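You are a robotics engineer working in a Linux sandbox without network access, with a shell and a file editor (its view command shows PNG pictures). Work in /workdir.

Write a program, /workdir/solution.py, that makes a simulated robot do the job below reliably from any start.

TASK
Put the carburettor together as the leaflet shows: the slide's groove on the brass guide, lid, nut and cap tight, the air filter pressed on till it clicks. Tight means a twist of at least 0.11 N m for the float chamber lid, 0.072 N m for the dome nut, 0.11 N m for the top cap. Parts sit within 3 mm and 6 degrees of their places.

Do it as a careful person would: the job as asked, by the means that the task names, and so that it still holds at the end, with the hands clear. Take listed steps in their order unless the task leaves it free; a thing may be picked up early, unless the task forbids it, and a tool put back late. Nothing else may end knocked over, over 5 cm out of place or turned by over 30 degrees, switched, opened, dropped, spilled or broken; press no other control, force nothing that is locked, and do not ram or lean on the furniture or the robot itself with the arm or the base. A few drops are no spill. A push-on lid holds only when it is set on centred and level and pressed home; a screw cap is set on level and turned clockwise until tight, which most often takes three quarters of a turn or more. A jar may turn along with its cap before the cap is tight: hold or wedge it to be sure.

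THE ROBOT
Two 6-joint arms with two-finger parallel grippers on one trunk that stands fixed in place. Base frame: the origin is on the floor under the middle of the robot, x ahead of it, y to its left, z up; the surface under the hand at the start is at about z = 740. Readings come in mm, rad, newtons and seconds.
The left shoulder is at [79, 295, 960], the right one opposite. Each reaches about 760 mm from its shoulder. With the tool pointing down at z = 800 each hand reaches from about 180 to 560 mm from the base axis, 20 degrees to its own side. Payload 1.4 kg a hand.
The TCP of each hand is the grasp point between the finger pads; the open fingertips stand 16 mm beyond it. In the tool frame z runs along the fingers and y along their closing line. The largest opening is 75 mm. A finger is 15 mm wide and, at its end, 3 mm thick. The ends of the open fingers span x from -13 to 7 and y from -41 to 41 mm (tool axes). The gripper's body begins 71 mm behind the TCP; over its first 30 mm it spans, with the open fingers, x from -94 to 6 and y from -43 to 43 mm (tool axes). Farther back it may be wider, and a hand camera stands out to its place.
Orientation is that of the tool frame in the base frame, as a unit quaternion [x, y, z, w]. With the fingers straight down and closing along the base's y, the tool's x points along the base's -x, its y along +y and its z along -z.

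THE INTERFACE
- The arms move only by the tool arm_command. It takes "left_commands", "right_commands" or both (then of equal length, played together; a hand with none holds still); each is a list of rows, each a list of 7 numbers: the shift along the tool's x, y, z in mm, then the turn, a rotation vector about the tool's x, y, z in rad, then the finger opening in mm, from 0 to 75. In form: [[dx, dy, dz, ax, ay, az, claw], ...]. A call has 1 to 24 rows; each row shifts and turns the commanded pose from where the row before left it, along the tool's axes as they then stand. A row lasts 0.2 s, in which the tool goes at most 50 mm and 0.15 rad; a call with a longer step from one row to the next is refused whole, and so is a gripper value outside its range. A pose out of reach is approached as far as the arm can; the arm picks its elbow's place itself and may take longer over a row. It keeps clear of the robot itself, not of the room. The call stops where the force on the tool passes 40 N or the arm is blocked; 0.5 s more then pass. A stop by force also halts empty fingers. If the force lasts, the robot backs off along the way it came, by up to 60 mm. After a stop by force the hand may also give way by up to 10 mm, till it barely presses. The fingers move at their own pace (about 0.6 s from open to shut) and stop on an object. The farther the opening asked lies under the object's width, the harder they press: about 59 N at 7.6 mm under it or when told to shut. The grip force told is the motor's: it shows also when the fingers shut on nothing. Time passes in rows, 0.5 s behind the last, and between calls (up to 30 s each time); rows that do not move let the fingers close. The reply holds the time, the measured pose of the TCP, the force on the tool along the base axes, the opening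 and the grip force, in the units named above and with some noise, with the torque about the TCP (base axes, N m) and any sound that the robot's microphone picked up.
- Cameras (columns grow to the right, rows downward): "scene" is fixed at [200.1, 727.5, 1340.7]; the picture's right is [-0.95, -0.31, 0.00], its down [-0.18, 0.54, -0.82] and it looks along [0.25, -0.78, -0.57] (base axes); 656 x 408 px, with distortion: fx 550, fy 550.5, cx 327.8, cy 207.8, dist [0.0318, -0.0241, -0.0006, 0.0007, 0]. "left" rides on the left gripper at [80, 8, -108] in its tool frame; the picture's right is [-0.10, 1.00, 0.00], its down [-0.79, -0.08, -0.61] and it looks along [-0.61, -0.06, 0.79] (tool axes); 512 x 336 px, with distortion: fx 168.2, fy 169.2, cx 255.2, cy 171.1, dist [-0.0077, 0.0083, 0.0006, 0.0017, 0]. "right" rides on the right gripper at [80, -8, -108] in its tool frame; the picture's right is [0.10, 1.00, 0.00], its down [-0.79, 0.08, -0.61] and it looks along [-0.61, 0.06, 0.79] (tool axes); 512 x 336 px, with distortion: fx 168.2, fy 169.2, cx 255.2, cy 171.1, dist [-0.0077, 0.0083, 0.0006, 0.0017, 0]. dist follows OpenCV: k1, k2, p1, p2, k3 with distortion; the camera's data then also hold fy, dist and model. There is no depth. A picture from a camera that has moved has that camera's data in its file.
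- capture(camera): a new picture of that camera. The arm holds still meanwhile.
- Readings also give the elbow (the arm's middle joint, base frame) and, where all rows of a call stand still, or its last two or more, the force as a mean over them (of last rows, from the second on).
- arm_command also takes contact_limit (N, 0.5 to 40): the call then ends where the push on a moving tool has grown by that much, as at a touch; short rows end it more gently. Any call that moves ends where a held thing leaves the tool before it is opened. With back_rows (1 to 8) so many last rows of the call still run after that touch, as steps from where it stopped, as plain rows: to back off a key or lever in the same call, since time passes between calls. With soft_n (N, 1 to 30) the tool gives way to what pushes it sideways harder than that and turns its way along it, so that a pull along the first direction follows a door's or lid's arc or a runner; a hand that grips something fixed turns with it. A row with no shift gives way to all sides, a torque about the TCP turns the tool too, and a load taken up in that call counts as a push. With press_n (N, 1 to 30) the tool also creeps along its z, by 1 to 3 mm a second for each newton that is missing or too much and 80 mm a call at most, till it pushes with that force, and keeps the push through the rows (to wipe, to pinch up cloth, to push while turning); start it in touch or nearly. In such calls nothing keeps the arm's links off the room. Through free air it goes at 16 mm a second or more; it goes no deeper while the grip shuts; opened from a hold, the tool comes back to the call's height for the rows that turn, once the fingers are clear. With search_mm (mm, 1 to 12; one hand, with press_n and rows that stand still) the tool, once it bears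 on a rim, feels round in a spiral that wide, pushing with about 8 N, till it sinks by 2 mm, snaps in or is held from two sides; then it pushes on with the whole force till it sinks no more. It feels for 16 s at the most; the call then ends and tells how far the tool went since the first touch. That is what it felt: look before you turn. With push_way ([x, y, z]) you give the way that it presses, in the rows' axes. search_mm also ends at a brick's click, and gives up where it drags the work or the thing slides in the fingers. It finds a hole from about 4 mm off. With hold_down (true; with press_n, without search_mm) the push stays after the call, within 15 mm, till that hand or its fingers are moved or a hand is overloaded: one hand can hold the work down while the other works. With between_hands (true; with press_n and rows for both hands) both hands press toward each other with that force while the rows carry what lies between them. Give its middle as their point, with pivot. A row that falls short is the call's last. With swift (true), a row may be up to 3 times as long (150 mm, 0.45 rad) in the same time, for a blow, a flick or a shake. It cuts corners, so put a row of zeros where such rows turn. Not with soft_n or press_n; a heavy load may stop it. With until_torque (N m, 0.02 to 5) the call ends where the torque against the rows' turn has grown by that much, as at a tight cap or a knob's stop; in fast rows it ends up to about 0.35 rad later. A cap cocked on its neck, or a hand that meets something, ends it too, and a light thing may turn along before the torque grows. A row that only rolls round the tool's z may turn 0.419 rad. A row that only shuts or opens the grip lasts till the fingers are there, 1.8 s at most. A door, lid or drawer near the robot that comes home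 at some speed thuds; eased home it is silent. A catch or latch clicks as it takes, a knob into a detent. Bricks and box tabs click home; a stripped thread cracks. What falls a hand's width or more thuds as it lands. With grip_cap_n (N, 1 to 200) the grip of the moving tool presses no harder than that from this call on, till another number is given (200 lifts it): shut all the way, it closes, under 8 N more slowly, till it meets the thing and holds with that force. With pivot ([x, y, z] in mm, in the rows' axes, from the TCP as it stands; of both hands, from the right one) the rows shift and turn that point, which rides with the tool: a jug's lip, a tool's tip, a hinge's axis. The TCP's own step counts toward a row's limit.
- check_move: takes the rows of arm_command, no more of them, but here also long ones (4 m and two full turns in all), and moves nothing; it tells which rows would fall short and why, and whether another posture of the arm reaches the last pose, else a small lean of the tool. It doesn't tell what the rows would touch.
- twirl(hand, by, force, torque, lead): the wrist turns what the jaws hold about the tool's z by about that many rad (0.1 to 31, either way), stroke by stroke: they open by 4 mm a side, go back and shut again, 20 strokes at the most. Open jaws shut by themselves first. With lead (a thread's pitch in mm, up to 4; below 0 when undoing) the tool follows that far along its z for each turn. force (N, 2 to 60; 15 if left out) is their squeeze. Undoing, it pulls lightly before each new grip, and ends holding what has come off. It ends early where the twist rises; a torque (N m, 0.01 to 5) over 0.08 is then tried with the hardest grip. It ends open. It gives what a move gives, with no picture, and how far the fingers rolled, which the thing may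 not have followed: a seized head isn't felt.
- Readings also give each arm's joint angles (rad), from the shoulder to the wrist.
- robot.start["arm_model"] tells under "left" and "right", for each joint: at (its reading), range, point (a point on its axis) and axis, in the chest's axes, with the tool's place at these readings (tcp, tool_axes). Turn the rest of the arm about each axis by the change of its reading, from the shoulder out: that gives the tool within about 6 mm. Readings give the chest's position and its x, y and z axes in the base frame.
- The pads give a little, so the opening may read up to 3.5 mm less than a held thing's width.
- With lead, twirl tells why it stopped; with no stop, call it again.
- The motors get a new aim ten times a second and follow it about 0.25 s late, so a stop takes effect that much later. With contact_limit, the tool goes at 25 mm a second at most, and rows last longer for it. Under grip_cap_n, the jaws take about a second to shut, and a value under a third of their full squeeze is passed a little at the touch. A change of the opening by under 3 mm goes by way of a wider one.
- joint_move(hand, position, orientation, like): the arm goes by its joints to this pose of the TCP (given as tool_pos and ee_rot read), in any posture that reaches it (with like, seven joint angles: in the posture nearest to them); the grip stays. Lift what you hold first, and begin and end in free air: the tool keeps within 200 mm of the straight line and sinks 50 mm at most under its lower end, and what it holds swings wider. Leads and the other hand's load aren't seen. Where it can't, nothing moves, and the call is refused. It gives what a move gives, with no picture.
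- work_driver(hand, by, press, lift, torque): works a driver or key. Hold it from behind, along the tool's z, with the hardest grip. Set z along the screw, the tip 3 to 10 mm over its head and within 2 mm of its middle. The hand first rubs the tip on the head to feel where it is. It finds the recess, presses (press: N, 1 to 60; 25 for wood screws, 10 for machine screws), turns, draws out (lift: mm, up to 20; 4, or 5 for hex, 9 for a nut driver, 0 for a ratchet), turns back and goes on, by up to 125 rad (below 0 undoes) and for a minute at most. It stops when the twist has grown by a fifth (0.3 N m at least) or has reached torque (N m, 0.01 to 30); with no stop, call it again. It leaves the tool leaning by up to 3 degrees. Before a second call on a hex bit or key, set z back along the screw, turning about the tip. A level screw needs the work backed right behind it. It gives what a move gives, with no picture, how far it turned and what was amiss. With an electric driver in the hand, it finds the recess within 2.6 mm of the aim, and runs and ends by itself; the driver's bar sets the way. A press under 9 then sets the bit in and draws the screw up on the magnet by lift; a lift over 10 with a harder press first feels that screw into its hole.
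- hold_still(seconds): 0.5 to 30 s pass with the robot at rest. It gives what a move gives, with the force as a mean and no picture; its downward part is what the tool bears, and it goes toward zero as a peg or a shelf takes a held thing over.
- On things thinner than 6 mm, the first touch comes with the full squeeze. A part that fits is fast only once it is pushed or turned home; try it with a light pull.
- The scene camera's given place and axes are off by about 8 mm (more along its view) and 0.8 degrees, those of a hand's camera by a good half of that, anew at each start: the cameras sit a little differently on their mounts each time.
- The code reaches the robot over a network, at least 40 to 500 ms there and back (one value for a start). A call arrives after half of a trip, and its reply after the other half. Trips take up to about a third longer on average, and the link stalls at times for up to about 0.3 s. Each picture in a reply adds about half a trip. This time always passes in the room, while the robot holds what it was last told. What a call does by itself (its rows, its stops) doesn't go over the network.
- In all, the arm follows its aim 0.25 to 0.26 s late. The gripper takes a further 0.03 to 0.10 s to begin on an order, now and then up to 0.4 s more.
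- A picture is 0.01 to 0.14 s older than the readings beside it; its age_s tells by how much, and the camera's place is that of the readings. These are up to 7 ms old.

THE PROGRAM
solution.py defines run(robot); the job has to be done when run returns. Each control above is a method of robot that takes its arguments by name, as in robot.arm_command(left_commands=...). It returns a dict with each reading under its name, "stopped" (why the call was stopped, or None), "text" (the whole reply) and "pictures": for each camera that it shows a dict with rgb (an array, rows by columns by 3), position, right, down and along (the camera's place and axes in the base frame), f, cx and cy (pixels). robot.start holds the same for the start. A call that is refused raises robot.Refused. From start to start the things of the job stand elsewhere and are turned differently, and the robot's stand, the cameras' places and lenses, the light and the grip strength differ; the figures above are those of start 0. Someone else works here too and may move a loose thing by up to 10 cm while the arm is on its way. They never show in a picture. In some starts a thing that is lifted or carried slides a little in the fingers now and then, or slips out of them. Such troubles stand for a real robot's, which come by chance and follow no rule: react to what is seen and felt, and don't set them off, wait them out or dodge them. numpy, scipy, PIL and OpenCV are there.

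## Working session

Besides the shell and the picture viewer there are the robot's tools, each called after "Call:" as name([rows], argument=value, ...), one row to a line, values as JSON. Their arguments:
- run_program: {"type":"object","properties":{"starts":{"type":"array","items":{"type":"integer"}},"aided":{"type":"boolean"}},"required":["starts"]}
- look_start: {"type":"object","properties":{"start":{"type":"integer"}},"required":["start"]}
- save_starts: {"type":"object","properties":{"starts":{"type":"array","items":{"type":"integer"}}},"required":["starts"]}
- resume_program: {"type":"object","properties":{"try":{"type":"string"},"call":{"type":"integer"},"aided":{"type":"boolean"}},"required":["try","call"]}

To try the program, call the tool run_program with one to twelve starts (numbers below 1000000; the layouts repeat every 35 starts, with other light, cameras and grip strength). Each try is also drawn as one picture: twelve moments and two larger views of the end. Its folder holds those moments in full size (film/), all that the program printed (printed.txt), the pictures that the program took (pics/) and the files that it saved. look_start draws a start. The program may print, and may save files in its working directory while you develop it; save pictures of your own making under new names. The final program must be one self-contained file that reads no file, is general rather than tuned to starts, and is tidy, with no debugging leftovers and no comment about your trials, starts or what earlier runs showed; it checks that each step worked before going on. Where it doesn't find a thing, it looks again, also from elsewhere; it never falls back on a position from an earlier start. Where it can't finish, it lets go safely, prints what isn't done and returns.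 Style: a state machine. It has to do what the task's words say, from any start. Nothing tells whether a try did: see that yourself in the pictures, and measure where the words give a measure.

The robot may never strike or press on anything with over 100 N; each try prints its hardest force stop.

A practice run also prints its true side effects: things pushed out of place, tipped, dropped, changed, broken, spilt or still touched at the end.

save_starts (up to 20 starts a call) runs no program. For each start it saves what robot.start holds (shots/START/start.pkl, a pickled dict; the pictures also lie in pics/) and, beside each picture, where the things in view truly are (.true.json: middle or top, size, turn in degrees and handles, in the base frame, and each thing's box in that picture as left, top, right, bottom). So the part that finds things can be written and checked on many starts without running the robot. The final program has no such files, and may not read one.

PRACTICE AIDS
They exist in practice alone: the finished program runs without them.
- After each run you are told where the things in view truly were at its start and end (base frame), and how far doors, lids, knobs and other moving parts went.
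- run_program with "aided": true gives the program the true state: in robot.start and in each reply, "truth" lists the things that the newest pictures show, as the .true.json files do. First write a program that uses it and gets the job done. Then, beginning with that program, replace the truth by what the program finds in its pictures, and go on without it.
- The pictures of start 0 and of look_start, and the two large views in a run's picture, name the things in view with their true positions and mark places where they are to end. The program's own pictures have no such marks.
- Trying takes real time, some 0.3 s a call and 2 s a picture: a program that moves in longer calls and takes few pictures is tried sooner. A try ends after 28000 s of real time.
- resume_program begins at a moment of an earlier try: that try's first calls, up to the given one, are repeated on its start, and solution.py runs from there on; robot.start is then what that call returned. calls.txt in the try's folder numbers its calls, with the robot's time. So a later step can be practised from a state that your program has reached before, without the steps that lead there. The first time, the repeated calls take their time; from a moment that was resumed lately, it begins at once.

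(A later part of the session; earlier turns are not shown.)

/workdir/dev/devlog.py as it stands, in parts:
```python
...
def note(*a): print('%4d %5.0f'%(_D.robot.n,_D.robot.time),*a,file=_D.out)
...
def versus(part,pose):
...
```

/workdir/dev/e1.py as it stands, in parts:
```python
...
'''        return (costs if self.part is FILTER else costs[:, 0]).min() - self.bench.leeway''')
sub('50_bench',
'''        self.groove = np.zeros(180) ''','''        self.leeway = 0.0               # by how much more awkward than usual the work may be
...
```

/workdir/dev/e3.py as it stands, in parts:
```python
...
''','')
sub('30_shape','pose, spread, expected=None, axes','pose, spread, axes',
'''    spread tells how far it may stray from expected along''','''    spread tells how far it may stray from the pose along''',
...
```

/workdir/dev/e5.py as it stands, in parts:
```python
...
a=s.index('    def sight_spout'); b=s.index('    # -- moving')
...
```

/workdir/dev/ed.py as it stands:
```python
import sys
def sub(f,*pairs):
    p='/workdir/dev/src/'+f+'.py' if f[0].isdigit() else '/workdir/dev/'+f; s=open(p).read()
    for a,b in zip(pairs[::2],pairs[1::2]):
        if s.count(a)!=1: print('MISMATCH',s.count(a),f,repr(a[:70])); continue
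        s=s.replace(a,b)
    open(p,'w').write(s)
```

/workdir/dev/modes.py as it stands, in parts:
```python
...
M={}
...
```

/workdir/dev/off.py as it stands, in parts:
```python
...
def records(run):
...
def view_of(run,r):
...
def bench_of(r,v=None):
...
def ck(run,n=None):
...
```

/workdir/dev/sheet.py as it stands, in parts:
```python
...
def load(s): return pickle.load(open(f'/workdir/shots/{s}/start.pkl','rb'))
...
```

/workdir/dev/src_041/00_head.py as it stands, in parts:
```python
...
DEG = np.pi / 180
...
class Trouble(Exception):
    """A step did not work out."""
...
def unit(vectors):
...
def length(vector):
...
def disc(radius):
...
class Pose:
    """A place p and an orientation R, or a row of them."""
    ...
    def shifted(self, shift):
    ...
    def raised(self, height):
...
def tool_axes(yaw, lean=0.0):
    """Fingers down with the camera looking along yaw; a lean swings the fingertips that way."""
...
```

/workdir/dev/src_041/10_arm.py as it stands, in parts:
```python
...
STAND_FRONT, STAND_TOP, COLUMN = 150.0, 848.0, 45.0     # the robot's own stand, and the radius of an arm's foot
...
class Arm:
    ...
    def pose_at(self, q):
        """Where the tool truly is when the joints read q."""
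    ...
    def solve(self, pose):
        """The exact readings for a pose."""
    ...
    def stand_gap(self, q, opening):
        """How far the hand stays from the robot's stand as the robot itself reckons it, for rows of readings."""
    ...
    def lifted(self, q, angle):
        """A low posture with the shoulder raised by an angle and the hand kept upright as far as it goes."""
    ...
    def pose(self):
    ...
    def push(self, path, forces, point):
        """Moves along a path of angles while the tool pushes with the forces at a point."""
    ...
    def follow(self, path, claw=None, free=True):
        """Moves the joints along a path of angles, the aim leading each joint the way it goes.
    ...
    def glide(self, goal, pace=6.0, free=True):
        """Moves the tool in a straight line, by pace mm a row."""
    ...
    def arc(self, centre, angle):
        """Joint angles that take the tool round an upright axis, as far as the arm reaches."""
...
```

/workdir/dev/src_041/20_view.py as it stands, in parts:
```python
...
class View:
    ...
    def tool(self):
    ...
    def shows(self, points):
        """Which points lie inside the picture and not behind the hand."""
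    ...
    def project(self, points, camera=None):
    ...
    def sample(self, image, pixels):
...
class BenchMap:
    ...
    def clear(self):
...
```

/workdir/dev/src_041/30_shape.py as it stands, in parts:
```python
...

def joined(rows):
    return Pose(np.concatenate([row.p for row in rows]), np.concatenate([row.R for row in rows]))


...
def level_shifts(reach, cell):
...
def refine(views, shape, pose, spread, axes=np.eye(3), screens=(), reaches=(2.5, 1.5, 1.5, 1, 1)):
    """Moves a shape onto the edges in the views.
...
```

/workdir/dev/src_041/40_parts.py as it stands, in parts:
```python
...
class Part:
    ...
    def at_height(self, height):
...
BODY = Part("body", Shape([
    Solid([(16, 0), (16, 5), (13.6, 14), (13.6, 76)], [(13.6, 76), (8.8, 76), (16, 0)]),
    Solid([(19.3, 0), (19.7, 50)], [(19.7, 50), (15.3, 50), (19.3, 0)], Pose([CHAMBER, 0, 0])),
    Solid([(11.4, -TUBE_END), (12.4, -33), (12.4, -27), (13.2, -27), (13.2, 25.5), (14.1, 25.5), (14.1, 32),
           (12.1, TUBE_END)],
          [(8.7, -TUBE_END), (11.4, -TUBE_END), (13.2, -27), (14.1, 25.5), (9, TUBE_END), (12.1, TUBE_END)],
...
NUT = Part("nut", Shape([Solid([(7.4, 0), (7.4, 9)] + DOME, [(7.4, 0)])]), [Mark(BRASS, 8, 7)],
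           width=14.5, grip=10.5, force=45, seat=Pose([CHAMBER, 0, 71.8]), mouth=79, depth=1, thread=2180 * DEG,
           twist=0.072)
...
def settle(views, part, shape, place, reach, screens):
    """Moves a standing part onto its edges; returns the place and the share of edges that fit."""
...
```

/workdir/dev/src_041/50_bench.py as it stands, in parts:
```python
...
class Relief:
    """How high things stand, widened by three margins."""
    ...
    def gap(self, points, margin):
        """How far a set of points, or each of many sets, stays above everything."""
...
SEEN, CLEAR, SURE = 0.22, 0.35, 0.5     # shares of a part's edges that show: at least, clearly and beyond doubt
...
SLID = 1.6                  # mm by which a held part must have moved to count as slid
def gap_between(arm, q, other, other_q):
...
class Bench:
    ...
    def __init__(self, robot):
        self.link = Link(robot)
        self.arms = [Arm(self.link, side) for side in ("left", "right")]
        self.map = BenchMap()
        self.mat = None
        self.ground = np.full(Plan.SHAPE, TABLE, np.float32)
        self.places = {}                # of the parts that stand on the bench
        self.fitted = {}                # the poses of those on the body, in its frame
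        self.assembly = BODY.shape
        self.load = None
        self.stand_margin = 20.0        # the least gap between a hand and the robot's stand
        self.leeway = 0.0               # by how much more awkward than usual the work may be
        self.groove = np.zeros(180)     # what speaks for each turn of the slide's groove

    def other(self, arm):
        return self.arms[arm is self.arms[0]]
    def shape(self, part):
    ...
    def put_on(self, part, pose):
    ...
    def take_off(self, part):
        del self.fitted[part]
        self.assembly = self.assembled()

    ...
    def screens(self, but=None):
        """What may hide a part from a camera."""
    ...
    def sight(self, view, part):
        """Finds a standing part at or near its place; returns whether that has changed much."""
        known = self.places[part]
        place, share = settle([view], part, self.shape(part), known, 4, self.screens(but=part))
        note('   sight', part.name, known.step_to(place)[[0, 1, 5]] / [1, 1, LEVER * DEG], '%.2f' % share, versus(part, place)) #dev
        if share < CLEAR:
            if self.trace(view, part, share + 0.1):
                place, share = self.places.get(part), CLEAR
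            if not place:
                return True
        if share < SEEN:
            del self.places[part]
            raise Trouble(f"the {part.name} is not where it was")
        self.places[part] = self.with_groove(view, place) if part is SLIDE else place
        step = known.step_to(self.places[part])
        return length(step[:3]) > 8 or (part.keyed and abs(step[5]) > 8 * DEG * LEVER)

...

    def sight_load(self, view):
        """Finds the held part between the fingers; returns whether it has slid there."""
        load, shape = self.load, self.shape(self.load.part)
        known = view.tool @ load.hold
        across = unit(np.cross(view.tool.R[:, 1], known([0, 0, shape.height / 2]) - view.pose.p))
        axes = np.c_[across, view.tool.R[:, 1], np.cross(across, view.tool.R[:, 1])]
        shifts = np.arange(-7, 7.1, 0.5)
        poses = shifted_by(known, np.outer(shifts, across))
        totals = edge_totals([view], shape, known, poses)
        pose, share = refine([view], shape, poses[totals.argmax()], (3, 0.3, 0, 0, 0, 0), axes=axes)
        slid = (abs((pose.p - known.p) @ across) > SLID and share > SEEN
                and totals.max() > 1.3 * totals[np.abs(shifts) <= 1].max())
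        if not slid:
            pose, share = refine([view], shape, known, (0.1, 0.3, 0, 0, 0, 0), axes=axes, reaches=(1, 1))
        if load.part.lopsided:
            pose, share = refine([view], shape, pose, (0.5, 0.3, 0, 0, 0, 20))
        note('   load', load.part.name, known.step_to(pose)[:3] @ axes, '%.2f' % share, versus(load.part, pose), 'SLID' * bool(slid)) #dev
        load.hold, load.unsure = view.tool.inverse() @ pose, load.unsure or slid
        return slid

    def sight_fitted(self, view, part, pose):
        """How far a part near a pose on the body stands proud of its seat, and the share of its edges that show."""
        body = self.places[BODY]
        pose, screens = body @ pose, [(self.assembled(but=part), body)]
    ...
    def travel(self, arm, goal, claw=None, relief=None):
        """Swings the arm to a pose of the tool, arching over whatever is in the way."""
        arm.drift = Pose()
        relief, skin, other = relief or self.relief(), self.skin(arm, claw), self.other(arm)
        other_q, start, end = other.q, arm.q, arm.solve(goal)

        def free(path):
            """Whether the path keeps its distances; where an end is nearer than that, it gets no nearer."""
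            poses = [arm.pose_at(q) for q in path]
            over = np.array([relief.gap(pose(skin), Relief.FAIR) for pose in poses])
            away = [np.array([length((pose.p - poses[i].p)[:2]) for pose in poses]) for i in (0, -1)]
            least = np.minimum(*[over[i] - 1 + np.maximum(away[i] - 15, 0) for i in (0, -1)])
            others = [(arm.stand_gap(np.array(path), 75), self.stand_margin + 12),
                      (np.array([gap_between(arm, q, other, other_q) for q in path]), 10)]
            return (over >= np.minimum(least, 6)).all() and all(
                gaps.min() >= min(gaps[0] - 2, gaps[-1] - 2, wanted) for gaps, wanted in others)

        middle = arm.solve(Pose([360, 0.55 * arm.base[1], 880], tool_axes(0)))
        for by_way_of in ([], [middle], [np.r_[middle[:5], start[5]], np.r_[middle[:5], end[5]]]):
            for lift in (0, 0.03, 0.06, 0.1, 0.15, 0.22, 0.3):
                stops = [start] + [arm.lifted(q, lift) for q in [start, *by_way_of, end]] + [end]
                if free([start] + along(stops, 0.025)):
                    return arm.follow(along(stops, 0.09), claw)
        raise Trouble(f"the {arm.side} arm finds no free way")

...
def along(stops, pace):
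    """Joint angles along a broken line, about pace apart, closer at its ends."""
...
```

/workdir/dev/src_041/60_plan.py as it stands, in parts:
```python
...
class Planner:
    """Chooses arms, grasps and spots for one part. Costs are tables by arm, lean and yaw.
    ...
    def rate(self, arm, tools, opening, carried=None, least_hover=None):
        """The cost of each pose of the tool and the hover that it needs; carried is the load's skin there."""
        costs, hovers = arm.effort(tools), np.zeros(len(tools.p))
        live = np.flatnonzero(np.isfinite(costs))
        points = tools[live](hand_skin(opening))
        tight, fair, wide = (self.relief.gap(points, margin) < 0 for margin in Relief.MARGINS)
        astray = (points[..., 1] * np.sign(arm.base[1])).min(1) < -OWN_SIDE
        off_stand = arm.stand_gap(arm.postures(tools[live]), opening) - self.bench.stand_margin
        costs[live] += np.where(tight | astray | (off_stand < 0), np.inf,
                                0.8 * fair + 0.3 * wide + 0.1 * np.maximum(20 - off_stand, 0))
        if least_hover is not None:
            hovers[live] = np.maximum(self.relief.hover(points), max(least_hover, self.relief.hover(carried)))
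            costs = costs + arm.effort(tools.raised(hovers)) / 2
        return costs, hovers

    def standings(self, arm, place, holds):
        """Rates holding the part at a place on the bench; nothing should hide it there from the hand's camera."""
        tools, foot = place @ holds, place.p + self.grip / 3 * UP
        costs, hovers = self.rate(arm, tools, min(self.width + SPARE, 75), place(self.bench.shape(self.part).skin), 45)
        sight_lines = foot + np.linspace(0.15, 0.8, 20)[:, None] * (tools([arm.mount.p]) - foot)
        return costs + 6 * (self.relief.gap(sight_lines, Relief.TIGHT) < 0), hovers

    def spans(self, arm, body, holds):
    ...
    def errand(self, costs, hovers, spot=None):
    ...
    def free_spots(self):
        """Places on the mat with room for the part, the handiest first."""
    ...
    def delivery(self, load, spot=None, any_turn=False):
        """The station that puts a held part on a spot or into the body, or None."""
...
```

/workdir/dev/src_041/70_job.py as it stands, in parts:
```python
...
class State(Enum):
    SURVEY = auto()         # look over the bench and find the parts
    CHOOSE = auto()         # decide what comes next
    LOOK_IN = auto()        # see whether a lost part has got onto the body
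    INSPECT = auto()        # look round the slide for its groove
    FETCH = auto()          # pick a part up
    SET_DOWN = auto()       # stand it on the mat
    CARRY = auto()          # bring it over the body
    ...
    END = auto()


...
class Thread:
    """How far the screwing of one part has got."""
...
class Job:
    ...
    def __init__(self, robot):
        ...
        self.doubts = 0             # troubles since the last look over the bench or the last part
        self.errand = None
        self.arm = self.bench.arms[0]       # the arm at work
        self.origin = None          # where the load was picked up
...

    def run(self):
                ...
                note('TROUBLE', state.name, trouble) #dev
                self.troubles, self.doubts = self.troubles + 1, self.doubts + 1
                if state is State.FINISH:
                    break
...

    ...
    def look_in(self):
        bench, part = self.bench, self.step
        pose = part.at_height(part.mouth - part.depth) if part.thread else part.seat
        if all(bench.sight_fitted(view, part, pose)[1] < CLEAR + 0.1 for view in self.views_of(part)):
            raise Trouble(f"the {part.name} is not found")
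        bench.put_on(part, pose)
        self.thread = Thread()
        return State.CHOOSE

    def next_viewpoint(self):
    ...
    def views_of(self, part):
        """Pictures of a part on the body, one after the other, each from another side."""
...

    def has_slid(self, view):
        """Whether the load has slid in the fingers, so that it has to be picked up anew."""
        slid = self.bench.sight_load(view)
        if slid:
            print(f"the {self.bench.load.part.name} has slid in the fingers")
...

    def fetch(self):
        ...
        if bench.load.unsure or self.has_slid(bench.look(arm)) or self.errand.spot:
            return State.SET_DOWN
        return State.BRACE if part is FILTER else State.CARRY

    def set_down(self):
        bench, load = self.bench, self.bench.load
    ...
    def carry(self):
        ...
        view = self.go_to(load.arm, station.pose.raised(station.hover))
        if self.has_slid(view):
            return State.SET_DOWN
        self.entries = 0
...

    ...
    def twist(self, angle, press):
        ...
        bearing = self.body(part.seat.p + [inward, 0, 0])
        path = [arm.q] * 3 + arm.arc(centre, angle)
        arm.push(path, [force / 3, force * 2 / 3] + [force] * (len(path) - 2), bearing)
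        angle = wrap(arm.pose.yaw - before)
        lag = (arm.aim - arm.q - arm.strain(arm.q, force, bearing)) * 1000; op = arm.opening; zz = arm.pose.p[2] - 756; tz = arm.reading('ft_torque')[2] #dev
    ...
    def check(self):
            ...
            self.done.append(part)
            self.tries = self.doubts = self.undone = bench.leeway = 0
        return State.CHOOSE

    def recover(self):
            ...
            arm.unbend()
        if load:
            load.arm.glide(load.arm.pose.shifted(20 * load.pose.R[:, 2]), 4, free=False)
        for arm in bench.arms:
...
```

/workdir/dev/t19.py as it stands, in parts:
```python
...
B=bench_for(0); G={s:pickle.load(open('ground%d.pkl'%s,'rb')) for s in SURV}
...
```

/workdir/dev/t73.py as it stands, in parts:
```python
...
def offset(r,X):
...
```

```bash
cd /workdir/dev; ls ../runs/042_start119/ck* | tail -8; cat > t79.py <<'E'
from off import *
J=ck('042_start119',705); B=J.bench; load=B.load; arm=load.arm; print(load.part.name,arm.side,arm.pose.p,arm.pose.R[:,2],arm.q)
pl=Planner(B,load.part); st=pl.delivery(load,J.origin,False); print(st and (st.pose.p,st.pose.R[:,2],st.hover))
goal=st.pose.raised(st.hover); arm.drift=Pose()
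relief,skin,other=B.relief(),B.skin(arm,None),B.other(arm); start,end=arm.q,arm.solve(goal); print(start,end,other.pose.p)
middle = arm.solve(Pose([360, 0.55 * arm.base[1], 880], tool_axes(0)))
for by in ([],[middle]):
  for lift in (0,.1,.3):
    stops=[start]+[arm.lifted(q,lift) for q in [start,*by,end]]+[end]; path=[start]+along(stops,.025); poses=[arm.pose_at(q) for q in path]
    over=np.array([relief.gap(p(skin),8) for p in poses]); sg=arm.stand_gap(np.array(path),75); gb=np.array([gap_between(arm,q,other,other.q) for q in path])
    f=lambda a:'%.0f %.0f@%d/%d %.0f'%(a[0],a.min(),a.argmin(),len(a),a[-1])
    print(len(by),lift,'over',f(over),'stand',f(sg),'other',f(gb))
E
python t79.py
```

```text
../runs/042_start119/ck0458.pkl
../runs/042_start119/ck0537.pkl
../runs/042_start119/ck0582.pkl
../runs/042_start119/ck0603.pkl
../runs/042_start119/ck0705.pkl
../runs/042_start119/ck0708.pkl
../runs/042_start119/ck0711.pkl
../runs/042_start119/ck0714.pkl
nut left [348.05 -98.48 793.05] [ 0.76  0.01 -0.65] [1.12 0.77 1.66 0.23 2.33 0.99]
(array([ 347.97, -102.44,  759.81]), array([ 0.41,  0.11, -0.91]), np.float64(45.0))
[1.12 0.77 1.66 0.23 2.33 0.99] [ 1.17  0.94  1.3   0.83  2.   -1.68] [ 265.99 -301.99  981.26]
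0 0 over 33 29@33/171 45 stand 23 15@32/171 64 other 113 64@170/171 64
0 0.1 over 33 33@0/187 45 stand 23 12@41/187 64 other 113 62@180/187 64
0 0.3 over 33 33@0/219 45 stand 23 19@17/219 64 other 113 62@212/219 64
1 0 over 33 -26@48/308 45 stand 23 23@0/308 64 other 113 64@307/308 64
1 0.1 over 33 4@66/323 45 stand 23 21@12/323 64 other 113 62@316/323 64
1 0.3 over 33 33@0/352 45 stand 23 19@17/352 64 other 113 62@345/352 64
```

```bash
cd /workdir/dev; grep -h "stroke" ../runs/04[02]*/log.txt | grep "TRUE(nut" | awk '{for(i=1;i<=NF;i++) if($i=="share") print $(i+1)}' | sort -n | awk '{a[NR]=$1} END{print NR, a[1],a[3],a[int(NR*.05)],a[int(NR*.25)],a[int(NR*.5)]}'; grep -h "CHECKED nut" ../runs/04[02]*/log.txt | awk '{for(i=1;i<=NF;i++) if($i=="share") printf "%s ", $(i+1)}'; echo
python - <<'E'
from ed import sub
sub('30_shape', '''def joined(rows):''', '''def onto_brass(view, shape, pose, shifts):
    """Shifts a small brass part to where its outline holds the most brass; its edges mirror the mat and are faint.

    Returns the pose and the share of brass, or the given pose and 0 where too little shows."""
    brass = cv2.morphologyEx(np.clip((view.yellow - 0.38) / 0.2, 0, 1), cv2.MORPH_CLOSE, disc(3))
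    hull, middle = ConvexHull(view.project(pose(shape.skin))), pose([[0, 0, shape.height / 2]])
    pixels = hull.min_bound + (hull.max_bound - hull.min_bound) * np.mgrid[0:1:25j, 0:1:25j].reshape(2, -1).T
    pixels = pixels[(pixels @ hull.equations[:, :2].T + hull.equations[:, 2] < 0).all(1)]
    shares = view.sample(brass, pixels + (view.project(middle + shifts) - view.project(middle))[:, None]).mean(1)
    if shares.max() < 0.55:
        return pose, 0.0
    return pose.shifted(np.average(shifts, 0, np.maximum(shares - 0.93 * shares.max(), 0))), shares.max()


def joined(rows):''')
sub('50_bench', '''                return True
        if share < SEEN:
''', '''                return True
        if part is NUT:
            place, brass = onto_brass(view, part.shape, place, level_shifts(8, 0.5))
            share = max(share, brass / 2)
            note('   brass %.2f' % brass, versus(part, place)) #dev
        if share < SEEN:
''', '''        if load.part.lopsided:
            pose, share = refine([view], shape, pose, (0.5, 0.3, 0, 0, 0, 20))
''', '''        if load.part.lopsided:
            pose, share = refine([view], shape, pose, (0.5, 0.3, 0, 0, 0, 20))
        if load.part is NUT and not by_stud:
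            brassy, brass = onto_brass(view, shape, known, level_shifts(9, 0.5) * [1, 0.3, 0] @ axes.T)
            if brass:
                slid = length(brassy.p - known.p) > SLID + 1
                pose = brassy if slid else known.shifted(0.7 * (brassy.p - known.p))
            note('   brass %.2f' % brass) #dev
''', '''    def sight_load(self, view):
        """Finds the held part between the fingers; returns whether it has slid there."""''',
'''    def sight_load(self, view, by_stud=False):
        """Finds the held part between the fingers; returns whether it has slid there.

        by_stud: the lid's stud may be right behind it, so that the nut cannot be told by its brass."""''',
'''        def free(path):
''', '''        def free(path, slack):
''', '''            others = [(arm.stand_gap(np.array(path), 75), self.stand_margin + 12),
                      (np.array([gap_between(arm, q, other, other_q) for q in path]), 10)]
            return (over >= np.minimum(least, 6)).all() and all(
                gaps.min() >= min(gaps[0] - 2, gaps[-1] - 2, wanted) for gaps, wanted in others)
''', '''            others = [(arm.stand_gap(np.array(path), 75), self.stand_margin + 12, slack),
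                      (np.array([gap_between(arm, q, other, other_q) for q in path]), 10, 2)]
            return (over >= np.minimum(least, 6)).all() and all(
                gaps.min() >= min(gaps[0] - less, gaps[-1] - less, wanted) for gaps, wanted, less in others)
''', '''        for by_way_of in ([], [middle], [np.r_[middle[:5], start[5]], np.r_[middle[:5], end[5]]]):
            for lift in (0, 0.03, 0.06, 0.1, 0.15, 0.22, 0.3):
                stops = [start] + [arm.lifted(q, lift) for q in [start, *by_way_of, end]] + [end]
                if free([start] + along(stops, 0.025)):
                    return arm.follow(along(stops, 0.09), claw)
''', '''        detours = [], [middle], [np.r_[middle[:5], start[5]], np.r_[middle[:5], end[5]]]
        for slack, by_way_of, lift in product((2, 5, 9), detours, (0, 0.03, 0.06, 0.1, 0.15, 0.22, 0.3)):
            stops = [start] + [arm.lifted(q, lift) for q in [start, *by_way_of, end]] + [end]
            if free([start] + along(stops, 0.025), slack):
                return arm.follow(along(stops, 0.09), claw)
''', '''        self.groove = np.zeros(180)     # what speaks for each turn of the slide's groove
''', '''        self.groove = np.zeros(180)     # what speaks for each turn of the slide's groove
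        self.shunned = []               # poses of a tool at which the present step has run into trouble
''')
sub('60_plan', '''        if least_hover is not None:
            hovers[live]''', '''        for pose in self.bench.shunned:
            near = np.linalg.norm((tools.p - pose.p)[:, :2], axis=1) < 30
            costs += 1.5 * (near & ((tools.R * pose.R).sum((1, 2)) > 1 + 2 * np.cos(25 * DEG)))
        if least_hover is not None:
            hovers[live]''', '''        return costs + 6 * (self.relief.gap(sight_lines, Relief.TIGHT) < 0), hovers
''', '''        under_stand = ((sight_lines[..., 0] < STAND_FRONT + 25) & (sight_lines[..., 2] < STAND_TOP + 3)).any(1)
        return costs + 6 * (self.relief.gap(sight_lines, Relief.TIGHT) < 0) + 5 * under_stand, hovers
''')
sub('70_job', '''                self.troubles, self.doubts = self.troubles + 1, self.doubts + 1
''', '''                self.troubles, self.doubts, self.failed = self.troubles + 1, self.doubts + 1, state
                self.bench.shunned += [self.arm.pose] * (state in (State.FETCH, State.SET_DOWN, State.SCREW))
''', '''        self.errand = None
''', '''        self.failed = None          # the state in which the last trouble came up
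        self.errand = None
''', '''        pose = part.at_height(part.mouth - part.depth) if part.thread else part.seat
        if all(bench.sight_fitted(view, part, pose)[1] < CLEAR + 0.1 for view in self.views_of(part)):
            raise Trouble(f"the {part.name} is not found")
        bench.put_on(part, pose)
        self.thread = Thread()
        return State.CHOOSE
''', '''        expected = part in bench.fitted
        pose = bench.fitted.get(part, part.at_height(part.mouth - part.depth) if part.thread else part.seat)
        if all(bench.sight_fitted(view, part, pose)[1] < CLEAR + 0.1 * (not expected) for view in self.views_of(part)):
            bench.take_off(part)
            raise Trouble(f"the {part.name} is not on the body" if expected else f"the {part.name} is not found")
        if not expected:
            bench.put_on(part, pose)
            self.thread = Thread()
        return State.CHOOSE
''', '''    def has_slid(self, view):
        """Whether the load has slid in the fingers, so that it has to be picked up anew."""
        slid = self.bench.sight_load(view)
''', '''    def has_slid(self, view, by_stud=False):
        """Whether the load has slid in the fingers, so that it has to be picked up anew."""
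        slid = self.bench.sight_load(view, by_stud)
''', '''self.has_slid(view)
            moved''', '''self.has_slid(view, by_stud=True)
            moved''', '''        path = [arm.q] * 3 + arm.arc(centre, angle)
        arm.push(path, [force / 3, force * 2 / 3] + [force] * (len(path) - 2), bearing)
''', '''        path = [arm.q] + arm.arc(centre, angle)
        arm.push(path, [force * min(row / 3, 1) for row in range(1, len(path) + 1)], bearing)
''', '''            self.tries = self.doubts = self.undone = bench.leeway = 0
''', '''            self.tries = self.doubts = self.undone = bench.leeway = 0
            bench.shunned.clear()
''', '''        if load:
            load.arm.glide(''', '''        if load and not load.unsure:
            load.arm.glide(''', '''            return State.SET_DOWN
        return State.CHOOSE

    def finish''', '''            return State.SET_DOWN
        return State.LOOK_IN if self.failed is State.REGRIP else State.CHOOSE

    def finish''', "# see whether a lost part has got onto the body", "# see whether a lost part is on the body")
sub('50_bench', '''        del self.fitted[part]
''', '''        self.fitted.pop(part, None)
''')
E
grep -n "^import\|^from" src/00_head.py; cat t19.py; cat /workdir/mk.sh; sed -n 1,200p devtail.py 2>/dev/null | head -5; ls
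```

```text
422 0.19 0.30 0.42 0.56 0.63
0.50 0.81 0.68 0.69 0.55 0.57 0.60 0.82 0.22 0.22 0.81 0.69 0.64 0.73 0.41 0.64 0.49 0.62 0.54 0.54 
8:import re
9:from dataclasses import dataclass, field
10:from enum import Enum, auto
12:import cv2
13:import numpy as np
14:from scipy import sparse
15:from scipy.sparse.linalg import spsolve
16:from scipy.spatial import ConvexHull
17:from scipy.spatial.transform import Rotation
# dry-run of the planner over the layouts
from off import *
import off
B=bench_for(0); G={s:pickle.load(open('ground%d.pkl'%s,'rb')) for s in SURV}
def layout(s):
    T=truth(s); B.fitted={}; B.assembly=BODY.shape
    if s in G:
        B.mat,B.ground=G[s]; PL=true_places(s); B.places={p:PL[p.name] for p in BY_LOOKS}
        for p in (SLIDE,): B.places[p]=Pose(B.places[p].p,about_z(T[p.name]['yaw']*DEG))
        return
    B.places={p:tpose(p.name,T[p.name]) for p in BY_LOOKS}; c=np.array([P.p for P in B.places.values()]); m=(c.max(0)+c.min(0))/2
    X,Y=np.mgrid[:Plan.SHAPE[0],:Plan.SHAPE[1]]*2+Plan.CORNER[:,None,None]; B.mat=(abs(X-m[0])<170)&(abs(Y-m[1])<210)
    B.ground=np.float32(TABLE+np.clip(1.9*(X-(T['leaflet']['centre'][0]-96 if 'leaflet' in T and T['leaflet']['name'][0]=='c' else m[0]+230)),0,270))
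def tag(st): return '%s%d'%(st.arm.side[0].upper(),round(np.arcsin(st.pose.R[2,0])/-DEG))
rng=np.random.default_rng(0)
for s in eval(sys.argv[1]):
    layout(s); out=''; t=time.time(); n=0
    try:
        for part in STEPS:
            for k in range(6):
                e=Planner(B,part).next_errand(); n+=1
                P=B.places.pop(e.part); P=P if e.part.keyed else Pose(P.p,about_z(heading(e.grasp.pose.R[:,1])-np.pi/2)); L=Load(e.part,e.grasp.arm,e.grasp.pose.inverse()@P)
                if e.part is FILTER and e.spot is None: out+=' fil:'+tag(e.grasp); break
                st=Planner(B,e.part).delivery(L,e.spot); assert st,'no delivery '+e.part.name
                if e.spot is None:
                    out+=' %s:%s'%(part.name[:3],tag(st))
                    if part.thread:
                        pl=Planner(B,part); c,sp=pl.spans(L.arm,B.places[BODY],pl.grasps[0]); out+='/%d'%round(sp[c.argmin()]/DEG)
                        B.places[BODY]=B.places[BODY].turned_about(B.places[BODY](part.seat.p),-UP*rng.uniform(10,45)*DEG)
                    break
                B.places[e.part]=Q=st.pose@L.hold; out+=' (%s %s'%(e.part.name[:3],tag(st))+(' %d,%d/%d)'%(*Q.p[:2],Q.yaw/DEG) if e.part is BODY else ')')
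            else: raise Trouble('loop')
            B.put_on(part,part.seat)
    except (Trouble,AssertionError) as e: out+=' FAIL '+str(e)
    print(s,n,out,'%.0fs'%(time.time()-t),flush=True)
#!/bin/bash
# mk.sh [checkpoint] [mode:starts ...]: development build
cd /workdir; cat dev/src/*.py dev/devlog.py dev/devtest.py > solution.py; echo "RESUME = '$1'" >> solution.py; shift; python dev/modes.py "$@" >> solution.py; python -m py_compile solution.py && rm -rf __pycache__
body.npy
bodyP.pkl
cal0.pkl
cal1.pkl
cal13.pkl
cal16.pkl
cal17.pkl
cal19.pkl
cal20.pkl
cal21.pkl
cal23.pkl
cal31.pkl
cal33.pkl
cal9.pkl
common.py
devlog.py
devtest.py
e1.py
e10.py
e11.py
e12.py
e13.py
e14.py
e15.py
e16.py
e2.py
e20.py
e21.py
e3.py
e4.py
e5.py
e6.py
e7.py
e8.py
e9.py
ed.py
filt.pkl
final.py
final_041.py
fing.py
flex.py
groove.pkl
groovef.pkl
ground0.pkl
ground1.pkl
ground13.pkl
ground16.pkl
ground17.pkl
ground19.pkl
ground20.pkl
ground21.pkl
ground23.pkl
ground31.pkl
ground33.pkl
ground9.pkl
kin.py
leaf.py
lib0.py
meas.py
modes.py
nutviews.pkl
o1.txt
o2.txt
off.py
places0.pkl
places1.pkl
places13.pkl
places16.pkl
places17.pkl
places19.pkl
places20.pkl
places21.pkl
places23.pkl
places31.pkl
places33.pkl
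places9.pkl
poses005.pkl
poses006.pkl
sheet.py
slam0.py
snaps.py
spout.pkl
spout2.pkl
src
src_036
src_037
src_038
src_039
src_041
src_old
t1.py
t10.py
t11.py
t12.py
t13.py
t14.py
t15.py
t16.py
t17.py
t18.py
t19.py
t2.py
t20.py
t21.py
t22.py
t23.py
t24.py
t25.py
t26.py
t27.py
t28.py
t29.py
t3.py
t30.py
t31.py
t32.py
t33.py
t34.py
t35.py
t36.py
t37.py
t38.py
t39.py
t4.py
t40.py
t41.py
t42.py
t43.py
t44.py
t45.py
t46.py
t47.py
t48.py
t49.py
t5.py
t50.py
t51.py
t52.py
t53.py
t54.py
t55.py
t56.py
t57.py
t58.py
t59.py
t6.py
t60.py
t61.py
t62.py
t63.py
t64.py
t65.py
t66.py
t67.py
t68.py
t69.py
t7.py
t70.py
t71.py
t72.py
t73.py
t74.py
t75.py
t76.py
t77.py
t78.py
t79.py
t8.py
t9.py
v.py
views0.pkl
x.py
```

```bash
cd /workdir/dev; sed -i 's/^from enum import Enum, auto/from enum import Enum, auto\nfrom itertools import product/' src/00_head.py; echo "Bench.shunned = []; Job.failed = None" >> devtest.py; echo "Bench.shunned = []" >> off.py; cat devtest.py | head -70; cat modes.py
cat > t80.py <<'E'
from t73 import *
out=[];out2=[]
for kind,run,r in D:
    if kind=='held' and r['state']=='CARRY' and r['truth']['nut']['tilt']<12:
        v=view_of(run,r); B=bench_of(r,v); K=v.tool@B.load.hold
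        across=unit(np.cross(v.tool.R[:,1],K([0,0,8.1])-v.pose.p)); M=np.array([across,v.tool.R[:,1]])
        sl=B.sight_load(v); K2=v.tool@B.load.hold
        body=settle([v],BODY,B.assembly,B.places[BODY],4,B.screens(but=BODY))[0]
        T=np.array(r['truth']['nut']['centre'])+np.r_[body(NUT.seat.p)[:2]-r['truth']['lid']['centre'][:2],0]
        out.append([*(M@(K([0,0,8.1])-T)),*(M@(K2([0,0,8.1])-T))])
        if sl or np.abs(out[-1][2:]).max()>1.3: print(run,r['n'],sl,np.array(out[-1]))
    if kind=='held' and r['state']=='FETCH':
        v=view_of(run,r); B=bench_of(r,v)
        if B.sight_load(v): print('fetch slid',run,r['n'])
    if kind=='stand' and 'nut' in r['places']:
        v=view_of(run,r); B=bench_of(r,v); P=B.places[NUT]; o=offset(r,P.p)
        if o is None: continue
        T=np.array(r['truth']['nut']['centre'][:2])+o
        if length(T-P.p[:2])>8: continue
        a=unit((P.p-v.pose.p)[:2]); M=np.array([a,[-a[1],a[0]]])
        try: B.sight(v,NUT)
        except Trouble as e: print(run,r['n'],e); continue
        if NUT not in B.places: print(run,r['n'],'toppled'); continue
        out2.append(M@(B.places[NUT].p[:2]-T))
        if length(out2[-1]-[.6,0])>2.6: print('stand',run,r['n'],out2[-1])
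print(np.median(out,0),np.std(out,0),np.median(out2,0),np.std(out2,0))
E
python t80.py & python t19.py "[19,1,16,20,21,23,31,33]"; wait
```

```text
def _drive(job, state):
    while state not in (State.CHOOSE, State.END):
        entered(job, state)
        try: state = getattr(job, state.name.lower())()
        except Exception as t:
            note('TROUBLE', state.name, repr(t)); traceback.print_exc(file=_D.out) if not isinstance(t, Trouble) else 0
            job.troubles += 1
            if job.troubles > 8: raise
            state = State.RECOVER
def topple_test(job):
    bench = job.bench; _drive(job, State.SURVEY); parts = [CAP, SPRING, SLIDE, NUT, FLOAT, FILTER, LID]
    for part in parts:
        if part not in bench.places: continue
        pl = Planner(bench, part); picks, hovers = pl.picks(); picks[:, [0, 1, 3]] = np.inf
        if np.isinf(picks.min()) or not pl.free_spots(): note('cannot topple', part.name); continue
        job.errand = pl.errand(picks, hovers, pl.free_spots()[0]); lean = np.unravel_index(picks.argmin(), picks.shape)[1]
        if part is SLIDE: part.keyed = False
        try:
            entered(job, State.FETCH); st = job.fetch()
        except Trouble as t: st = State.RECOVER
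        SLIDE.keyed = True
        if st is State.SET_DOWN:
            L = bench.load; ax = L.hold.R.T @ [0, 1, 0]; R = turn(ax * (-72 if lean == 2 else 75) * DEG)
            L.hold = L.hold @ Pose(-(R @ [0, 0, 15]) * [1, 1, 0] + UP * (12 - (part.shape.skin @ R[2]).min()), R).inverse(); L.unsure = True
        _drive(job, st); note('DROPPED', truly(part), [p.name for p in bench.places if p.righted])
    for again in range(2):
        _drive(job, State.SURVEY)
        note('FOUND', [(p.name, P.p[:2].round(), round(P.yaw / DEG)) for p, P in bench.places.items() if p.righted], [p.name for p in parts if p not in bench.places and p.twin not in bench.places])
        for part in parts:
            for _ in range(4):
                if part.twin not in bench.places: break
                try: job.errand = Planner(bench, part.twin).next_errand()
                except Trouble as t: note('NO ERRAND', t); break
                note('   errand', job.errand.part.name, job.errand.grasp.arm.side, 'lean %.0f' % (180 - np.arccos(job.errand.grasp.pose.R[2,2]) / DEG), job.errand.spot and job.errand.spot.p)
                _drive(job, State.FETCH); note('RIGHTED?', truly(part))
    job.finish()
_loosen = Job.loosen
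def _lo(self):
    globals()['SPOUT_LEAD'] = 1 * DEG; return _loosen(self)
Job.loosen = _lo
_run = Job.run
def _r(self):
    mode = MODES.get(tuple(np.round(_D.robot.start['left_tool_pos'][:2], -0).tolist()) if not RESUME else 0)
    for k, m in MODES.items():
        if not RESUME and length(np.r_[_D.robot.start['left_tool_pos'], _D.robot.start['right_tool_pos']] - k) < 2: mode = m
    if mode: print('mode', mode)
    if mode == 'topple': return topple_test(self)
    if mode == 'loosen': globals()['SPOUT_LEAD'] = -8 * DEG
    return _run(self)
Job.run = _r
Bench.shunned = []; Job.failed = None
import pickle,sys
M={}
for a in sys.argv[1:]:
    m,ss=a.split(':')
    for s in ss.split(','):
        S=pickle.load(open('/workdir/shots/%s/start.pkl'%s,'rb')); M[tuple(S['left_tool_pos'])+tuple(S['right_tool_pos'])]=m
print('MODES =',M)
19 11  (flo L-20) flo:R0 lid:R0/105 uni:R0 (nut L-20) nut:R0/120 sli:R20 spr:R0 cap:R0/120 (bod R0 390,0/150) fil:L50 3s
1 11  (flo L0) flo:R0 (bod R0 320,-10/-180) lid:R0/90 uni:R20 nut:R0/120 sli:R0 spr:R0 cap:R0/120 (bod R0 380,-30/30) fil:R50 4s
16 15  (flo L35) flo:R0 (bod R0 370,-80/165) (lid L0) lid:R0/90 uni:R20 nut:R0/120 (sli L50) sli:R0 (spr R35) spr:R0 (cap L35) cap:R0/120 (bod R0 390,0/150) fil:L50 5s
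20 13  (flo L50) flo:R0 (bod R0 320,40/165) lid:L0/90 uni:R0 (nut R20) nut:L0/120 sli:L0 spr:L0 (cap R50) cap:L0/120 (bod L0 380,20/150) fil:L50 4s
21 12  (flo L-20) flo:R0 (bod R0 290,-10/-165) lid:R0/90 uni:R0 (nut R-20) nut:R0/120 sli:L0 spr:R0 cap:R0/120 (bod R0 390,-20/30) fil:R50 4s
036_start5 270 toppled
037_start15 281 the nut is not where it was
037_start15 283 the nut is not where it was
038_start10 275 the nut is not where it was
038_start10 318 the nut is not where it was
038_start10 365 the nut is not where it was
038_start25 400 False [-1.15  0.44 -1.34 -0.24]
038_start28 310 toppled
038_start28 312 toppled
038_start28 317 the nut is not where it was
fetch slid 039_start51 400
039_start51 402 True [-4.16 -1.06  0.28 -0.14]
039_start54 355 toppled
040_start54 393 toppled
stand 040_start63 321 [ 6.62 -2.22]
042_start119 541 toppled
fetch slid 042_start119 558
042_start119 560 True [-6.62 -1.39 -0.22 -0.61]
fetch slid 042_start234 328
fetch slid 042_start234 354
fetch slid 042_start234 379
[-0.67 -0.09 -0.4   0.05] [0.95 0.7  0.45 0.49] [0.48 0.05] [0.85 0.78]
23 16  flo:L20 (bod R0 400,-160/165) (lid R50) lid:R0/90 (uni L20) uni:R0 (bod R0 400,-40/119) (nut L35) nut:R0/120 sli:L20 spr:R20 (cap L35) cap:R0/120 (bod R0 390,0/149) (fil R0) fil:L50 6s
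31 10  (flo L35) flo:R0 (lid L20) lid:R0/90 uni:L20 nut:R0/120 sli:L20 (spr L35) spr:R0 FAIL no delivery cap 3s
33 9  flo:R0 lid:R0/60 uni:L20 nut:R0/120 sli:L0 spr:R0 cap:R0/60 (bod L20 390,0/29) fil:R50 2s
```

```bash
cd /workdir/dev; python - <<'E'
from ed import sub
sub('70_job', '''        station = Planner(bench, load.part).delivery(load)
        if not station:
            return State.SET_DOWN
''', '''        planner = Planner(bench, load.part)
        station = planner.delivery(load)
        if not station:
            self.errand.spot = next(iter(planner.free_spots()), None)
            return State.SET_DOWN
''')
E
ls ../runs/042_start222/ck* | xargs -n1 basename | tr '\n' ' '; grep -n "def entered" -A16 devlog.py
```

```text
ck0036.pkl ck0075.pkl ck0095.pkl ck0471.pkl ck0505.pkl ck0600.pkl ck0612.pkl ck0661.pkl ck0677.pkl ck0725.pkl 53:def entered(job,state):
54-    _D.arms=job.bench.arms; _D.state=state.name; _D.step=job.step.name if job.done!=STEPS else ''
55-    note(state.name,_D.step)
56-    if state is State.CHOOSE and job.tries==0: _D.marks.append('%s@%d'%(_D.step[:3],_D.robot.n))
57-    if state is State.RECOVER or state is State.CHOOSE and (job.tries==0 or job.step is FILTER if job.done!=STEPS else False):
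58-        job.bench.link.readings=dict(job.bench.link.readings,pictures={})
59-        _P(open('ck%04d.pkl'%_D.robot.n,'wb')).dump((_D.robot.n,state.name,job))
60-def run(robot):
61-    _D.robot=robot=Logged(robot)
62-    try:
63-        if RESUME:
64-            robot.n,name,job=_U(open(RESUME,'rb')).load(); job.bench.__dict__.setdefault('leeway',0); job.resume=State[name]; job.run()
65-        else: Job(robot).run()
66-    except Exception: traceback.print_exc(file=sys.stdout,limit=-3); traceback.print_exc(file=_D.out)
67-    finally: print(*_D.marks,'calls',robot.n,'pics',robot.pics,'real %.0f s'%(_time.time()-robot.t0),'cpu %.0f'%_time.process_time())
```

```bash
cd /workdir; ./mk.sh /workdir/runs/042_start222/ck0600.pkl; echo "Job.failed = State.REGRIP" >> solution.py; tail -3 solution.py
```

```text
RESUME = '/workdir/runs/042_start222/ck0600.pkl'
MODES = {}
Job.failed = State.REGRIP
```

Call:
resume_program(try="042_start222", call=600, aided=true)

```text
start 222: the program ran to its end; ended at 1580 s after 245 calls; force stops 0; side effects: none; picture: runs/043_start222/film.png
truly, at the start (base frame, mm): carburettor body middle [452.0, 124.0, 778.0], turned -78.0 degrees; brass float middle [529.0, 190.0, 758.0], turned 30.0 degrees; fuel union middle [342.0, 256.0, 745.0], turned -174.0 degrees; throttle slide middle [250.0, -60.0, 757.0], turned 36.0 degrees; slide spring middle [276.0, 48.0, 755.0], turned -4.0 degrees; float chamber lid middle [467.0, 24.0, 757.0], turned 148.0 degrees; dome nut middle [264.0, 3.0, 748.0], turned -128.0 degrees; top cap middle [425.0, -61.0, 754.0], turned -3.0 degrees; air filter middle [317.0, 155.0, 754.0], turned -102.0 degrees; sprocket middle [525.0, 390.0, 761.0], turned -70.0 degrees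; wheel hub middle [525.0, 555.0, 768.0], turned -90.0 degrees
truly, at the end (base frame, mm): carburettor body middle [440.0, 120.0, 778.0], turned -111.0 degrees; fuel union middle [452.0, 150.0, 807.0], turned -143.0 degrees; throttle slide middle [250.0, -60.0, 757.0], turned 36.0 degrees; slide spring middle [276.0, 48.0, 755.0], turned -4.0 degrees; float chamber lid middle [446.0, 146.0, 802.0], turned -167.0 degrees; dome nut middle [446.0, 145.0, 826.0], turned 170.0 degrees; top cap middle [425.0, -61.0, 754.0], turned -3.0 degrees; air filter middle [336.0, 2.0, 754.0], turned -117.0 degrees; sprocket middle [525.0, 390.0, 761.0], turned -70.0 degrees; wheel hub middle [525.0, 555.0, 768.0], turned -90.0 degrees
LOOK_IN: the nut is not on the body
FETCH: the fingers shut to 18 mm on the nut
FETCH: the fingers shut to 18 mm on the nut
REGRIP: the fingers shut to 18 mm on the nut
Not done: the nut is not fitted; the slide is not fitted; the spring is not fitted; the cap is not fitted; the filter is not fitted
calls 845 pics 65 real 529 s cpu 65
```

```bash
cd /workdir; grep -v "groove\|sight body\|aim \|edged" runs/043_start222/log.txt | cut -c1-170 | grep -v "search \(body\|filter\|cap\|slide\|spring\)" | head -130
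```

```text
 600     0 RECOVER nut
 605  1036 LOOK_IN nut
 613  1051 TROUBLE LOOK_IN the nut is not on the body
 613  1051 RECOVER nut
 617  1056 CHOOSE nut
 617  1056 SURVEY nut
 653  1156    search nut [298.1 183.5] 0.27 0.10
 653  1156    search toppled nut [300.5 182.9] 0.35 0.15
 653  1156    12 views [('body', 'vs(6.2 -2.6 0.0 y-0)'), ('filter', 'vs(4.8 -2.6 0.0)'), ('cap', 'vs(4.4 -4.0 0.5)'), ('toppled nut', 'vs(5 -2 tilt 90 yaw -79 mine 9)'),
 653  1156 CHOOSE nut
 653  1156    errand filter left lean 0 (array([340.,   0.]), 0)
 653  1156 FETCH nut
 655  1172    sight filter [ 0.3 -0.1  0. ] 0.73 vs(5.1 -2.7 0.0)
 657  1175    sight filter [-0.2 -0.1  0. ] 0.63 vs(4.9 -2.8 0.0)
 660  1180    grip miss [ 0.3  0.2 -0.7] opening 47.5
 664  1184    load filter [-0.  -0.5  0. ] 0.44 vs(5.3 -2.2 -0.4) 
 664  1184 SET_DOWN nut
 666  1190    load filter [ 0.  -0.2  0. ] 0.47 vs(4.5 -3.8 0.4) 
 671  1199    stood [339.9  -2.3 739.6]
 675  1203    sight filter [0.6 0.4 0. ] 0.54 vs(4.5 -4.0 0.0)
 675  1203 CHOOSE nut
 675  1203    errand toppled nut left lean 20 None
 675  1203 FETCH nut
 678  1210    sight toppled nut [-0.2  0.7  3.9] 0.24 vs(5 -1 tilt 90 yaw -79 mine 13)
 678  1210    search nut [300.3 183.1] 0.32 0.27
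 678  1210    search toppled nut [298.8 185.4] 0.41 0.30
 678  1210 CHOOSE nut
 678  1210    errand toppled nut left lean 0 (array([320., 160.]), 180)
 678  1210 FETCH nut
 680  1218    sight toppled nut [-2.2 -2.9 24.3] 0.44 vs(2 -3 tilt 90 yaw -79 mine -142)
 680  1218 CHOOSE nut
 680  1218    errand toppled nut left lean 20 None
 680  1218 FETCH nut
 683  1229    sight toppled nut [ 2.9  3.1 -5. ] 0.19 vs(5 1 tilt 90 yaw -79 mine -147)
 683  1229    search nut [299.  182.9] 0.40 0.34
 683  1229    search toppled nut [299.5 178.8] 0.41 0.27
 683  1229 CHOOSE nut
 683  1229    errand nut left lean 0 None
 683  1229 FETCH nut
 686  1240    sight nut [1.3 0.5 0. ] 0.43 vs(5.3 -1.6 1.1 TILT90)
 686  1240    brass 0.75 vs(5.1 -2.2 1.1 TILT90)
 688  1243    sight nut [0.2 0.4 0. ] 0.46 vs(5.3 -1.8 1.1 TILT90)
 688  1243    brass 0.76 vs(4.8 -2.3 1.1 TILT90)
 691  1247    grip miss [ 0.4 -0.1 -0.2] opening 17.5
 691  1247 TROUBLE FETCH the fingers shut to 18 mm on the nut
 691  1247 RECOVER nut
 696  1253 CHOOSE nut
 696  1253    errand nut left lean 0 None
 696  1253 FETCH nut
 698  1257    sight nut [ 0.7 -1.   0. ] 0.48 vs(5.5 -3.3 1.1 TILT90)
 698  1257    brass 0.72 vs(5.3 -2.8 1.1 TILT90)
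 700  1260    sight nut [-0.2 -2.7  0. ] 0.45 vs(5.1 -5.5 1.1 TILT90)
 700  1260    brass 0.66 vs(5.0 -2.9 1.1 TILT90)
 706  1268    grip miss [ 0.2  0.2 -0.1] opening 18.2
 706  1268 TROUBLE FETCH the fingers shut to 18 mm on the nut
 706  1268 RECOVER nut
 711  1274 CHOOSE nut
 711  1274 SURVEY nut
 746  1375    search nut [299.2 181.5] 0.42 0.21
 746  1375    search toppled nut [300.1 181.4] 0.51 0.28
 746  1375    12 views [('body', 'vs(6.1 -2.7 0.0 y-0)'), ('filter', 'vs(4.0 -3.3 0.0)'), ('cap', 'vs(4.2 -4.0 0.5)'), ('toppled nut', 'vs(5 -4 tilt 90 yaw -80 mine 14)')
 746  1375 CHOOSE nut
 746  1375    errand toppled nut left lean 20 None
 746  1375 FETCH nut
 749  1391    sight toppled nut [-2.7  1.7 13.6] 0.27 vs(2 -2 tilt 90 yaw -80 mine 28)
 749  1391    search nut [300.2 182.8] 0.43 0.37
 749  1391    search toppled nut [299.5 179.7] 0.53 0.34
 749  1391 CHOOSE nut
 749  1391    errand toppled nut left lean 0 (array([320., 160.]), 180)
 749  1391 FETCH nut
 751  1400    sight toppled nut [ -2.7   2.3 -10.5] 0.56 vs(2 -3 tilt 90 yaw -80 mine 167)
 751  1400 CHOOSE nut
 751  1400    errand toppled nut left lean 0 (array([320., 160.]), 180)
 751  1400 FETCH nut
 753  1405    sight toppled nut [-0.   0.1 -7.3] 0.52 vs(2 -3 tilt 90 yaw -80 mine 160)
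 755  1408    sight toppled nut [-0.3 -0.4 14.3] 0.32 vs(1 -3 tilt 90 yaw -80 mine 174)
 755  1408    search nut [300.3 181.3] 0.42 0.30
 755  1408    search toppled nut [300.7 182.5] 0.47 0.37
 756  1411 CHOOSE nut
 756  1411    errand toppled nut left lean 20 None
 756  1411 FETCH nut
 758  1416    sight toppled nut [-1.7 -0.4 -4.7] 0.32 vs(4 -3 tilt 90 yaw -80 mine 5)
 758  1416    search nut [298.9 178.8] 0.37 0.22
 758  1416    search toppled nut [297.  185.1] 0.45 0.29
 758  1416 CHOOSE nut
 758  1416    errand toppled nut left lean 0 (array([320., 160.]), 180)
 758  1416 FETCH nut
 760  1425    sight toppled nut [-0.7 -3.4 29.4] 0.43 vs(1 -3 tilt 90 yaw -80 mine -134)
 760  1425 CHOOSE nut
 760  1425    errand toppled nut left lean 20 None
 760  1425 FETCH nut
 763  1436    sight toppled nut [0.9 3.3 5.2] 0.22 vs(2 -0 tilt 90 yaw -80 mine -129)
 763  1436    search nut [299.4 182.3] 0.37 0.32
 763  1436    search toppled nut [299.  182.5] 0.46 0.36
 763  1436 CHOOSE nut
 763  1436    errand toppled nut left lean 0 (array([320., 160.]), 180)
 763  1436 FETCH nut
 766  1448    sight toppled nut [-0.5 -0.5 -1.1] 0.37 vs(4 -3 tilt 90 yaw -80 mine 142)
 768  1451    sight toppled nut [-0.3 -0.3 -4.5] 0.30 vs(3 -3 tilt 90 yaw -80 mine 137)
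 768  1451    search nut [299.8 179.8] 0.44 0.30
 768  1451    search toppled nut [299.9 182.5] 0.51 0.37
 769  1453 CHOOSE nut
 769  1453    errand toppled nut left lean 20 None
 769  1453 FETCH nut
 772  1460    sight toppled nut [-3.2  0.8 24.7] 0.31 vs(2 -2 tilt 90 yaw -80 mine 35)
 772  1460    search nut [300.1 182.2] 0.43 0.36
 772  1460    search toppled nut [296.2 181.9] 0.36 0.28
 772  1460 CHOOSE nut
 772  1460    errand nut left lean 0 None
 772  1460 FETCH nut
 774  1465    sight nut [-1.1  0.6  0. ] 0.45 vs(4.0 -2.2 1.1 TILT90)
 774  1465    brass 0.79 vs(4.3 -2.4 1.1 TILT90)
 776  1468    sight nut [ 0.4 -1.1  0. ] 0.45 vs(4.7 -3.5 1.1 TILT90)
 776  1468    brass 0.79 vs(4.5 -2.8 1.1 TILT90)
 782  1477    grip miss [-0.4  0.7 -1.6] opening 15.1
 786  1481    brass 0.72
 786  1481    load nut [-0.2 -0.7 -0. ] 0.09 vs(3.7 -2.8 1.0 TILT92) 
 786  1481 CARRY nut
 789  1489    brass 0.70
 789  1489    load nut [ 0.  -0.1 -0. ] 0.10 vs(3.7 -4.0 1.3 TILT92) 
 789  1489 AIM nut
 791  1491    load nut [-0. -0. -0.] 0.12 vs(4.7 -3.9 1.6 TILT91) 
 810  1516 INSERT nut
 815  1526    entered [-1.2  2.7  1. ]
 815  1526    inserted [-1.2  2.7  1. ] vs(4.2 -4.6 2.1 TILT92)
 816  1528 AIM nut
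 818  1530    load nut [-0. -0. -0.] 0.12 vs(4.1 -4.0 2.0 TILT91) 
 821  1533 INSERT nut
 826  1544    entered [-0.1  0.6  1.1]
 830  1548    inserted [-0.3  0.8  0. ] vs(5.1 -3.8 1.2 TILT91)
```

```bash
cd /workdir/dev; cat > t81.py <<'E'
from off import *
D=[]
for d in sorted(glob.glob('/workdir/runs/0[2-4]*_start*')):
    run=os.path.basename(d)
    if not os.path.exists(d+'/views.pkl'): continue
    try: R=records(run)
    except Exception as e: continue
    k=0
    for r in R:
        t=r['truth'].get('nut')
        if t and t['tilt']>40 and t['centre'][2]<755 and not r['load'] and 'mount' in r and length(np.array(r['pose'][0])-t['centre'])<215 and r['state']!='SURVEY':
            D.append((run,r)); k+=1
    if k: print(run,k,{(tuple(r['truth']['nut']['centre']),r['truth']['nut']['tilt'],r['truth']['nut']['yaw']) for ru,r in D if ru==run})
pickle.dump(D,open('lying.pkl','wb'))
E
python t81.py
```

```text
037_start1 27 {((386.0, 4.0, 747.0), 90, -130.0)}
037_start13 18 {((347.0, 59.0, 747.0), 90, -168.0), ((348.0, 59.0, 747.0), 90, -168.0)}
042_start119 14 {((274.0, -24.0, 747.0), 90, 164.0), ((275.0, -24.0, 747.0), 90, 163.0), ((365.0, -100.0, 747.0), 90, 91.0)}
043_start222 24 {((295.0, 185.0, 747.0), 90, -79.0), ((296.0, 183.0, 747.0), 92, -70.0), ((295.0, 185.0, 747.0), 90, -80.0)}
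```

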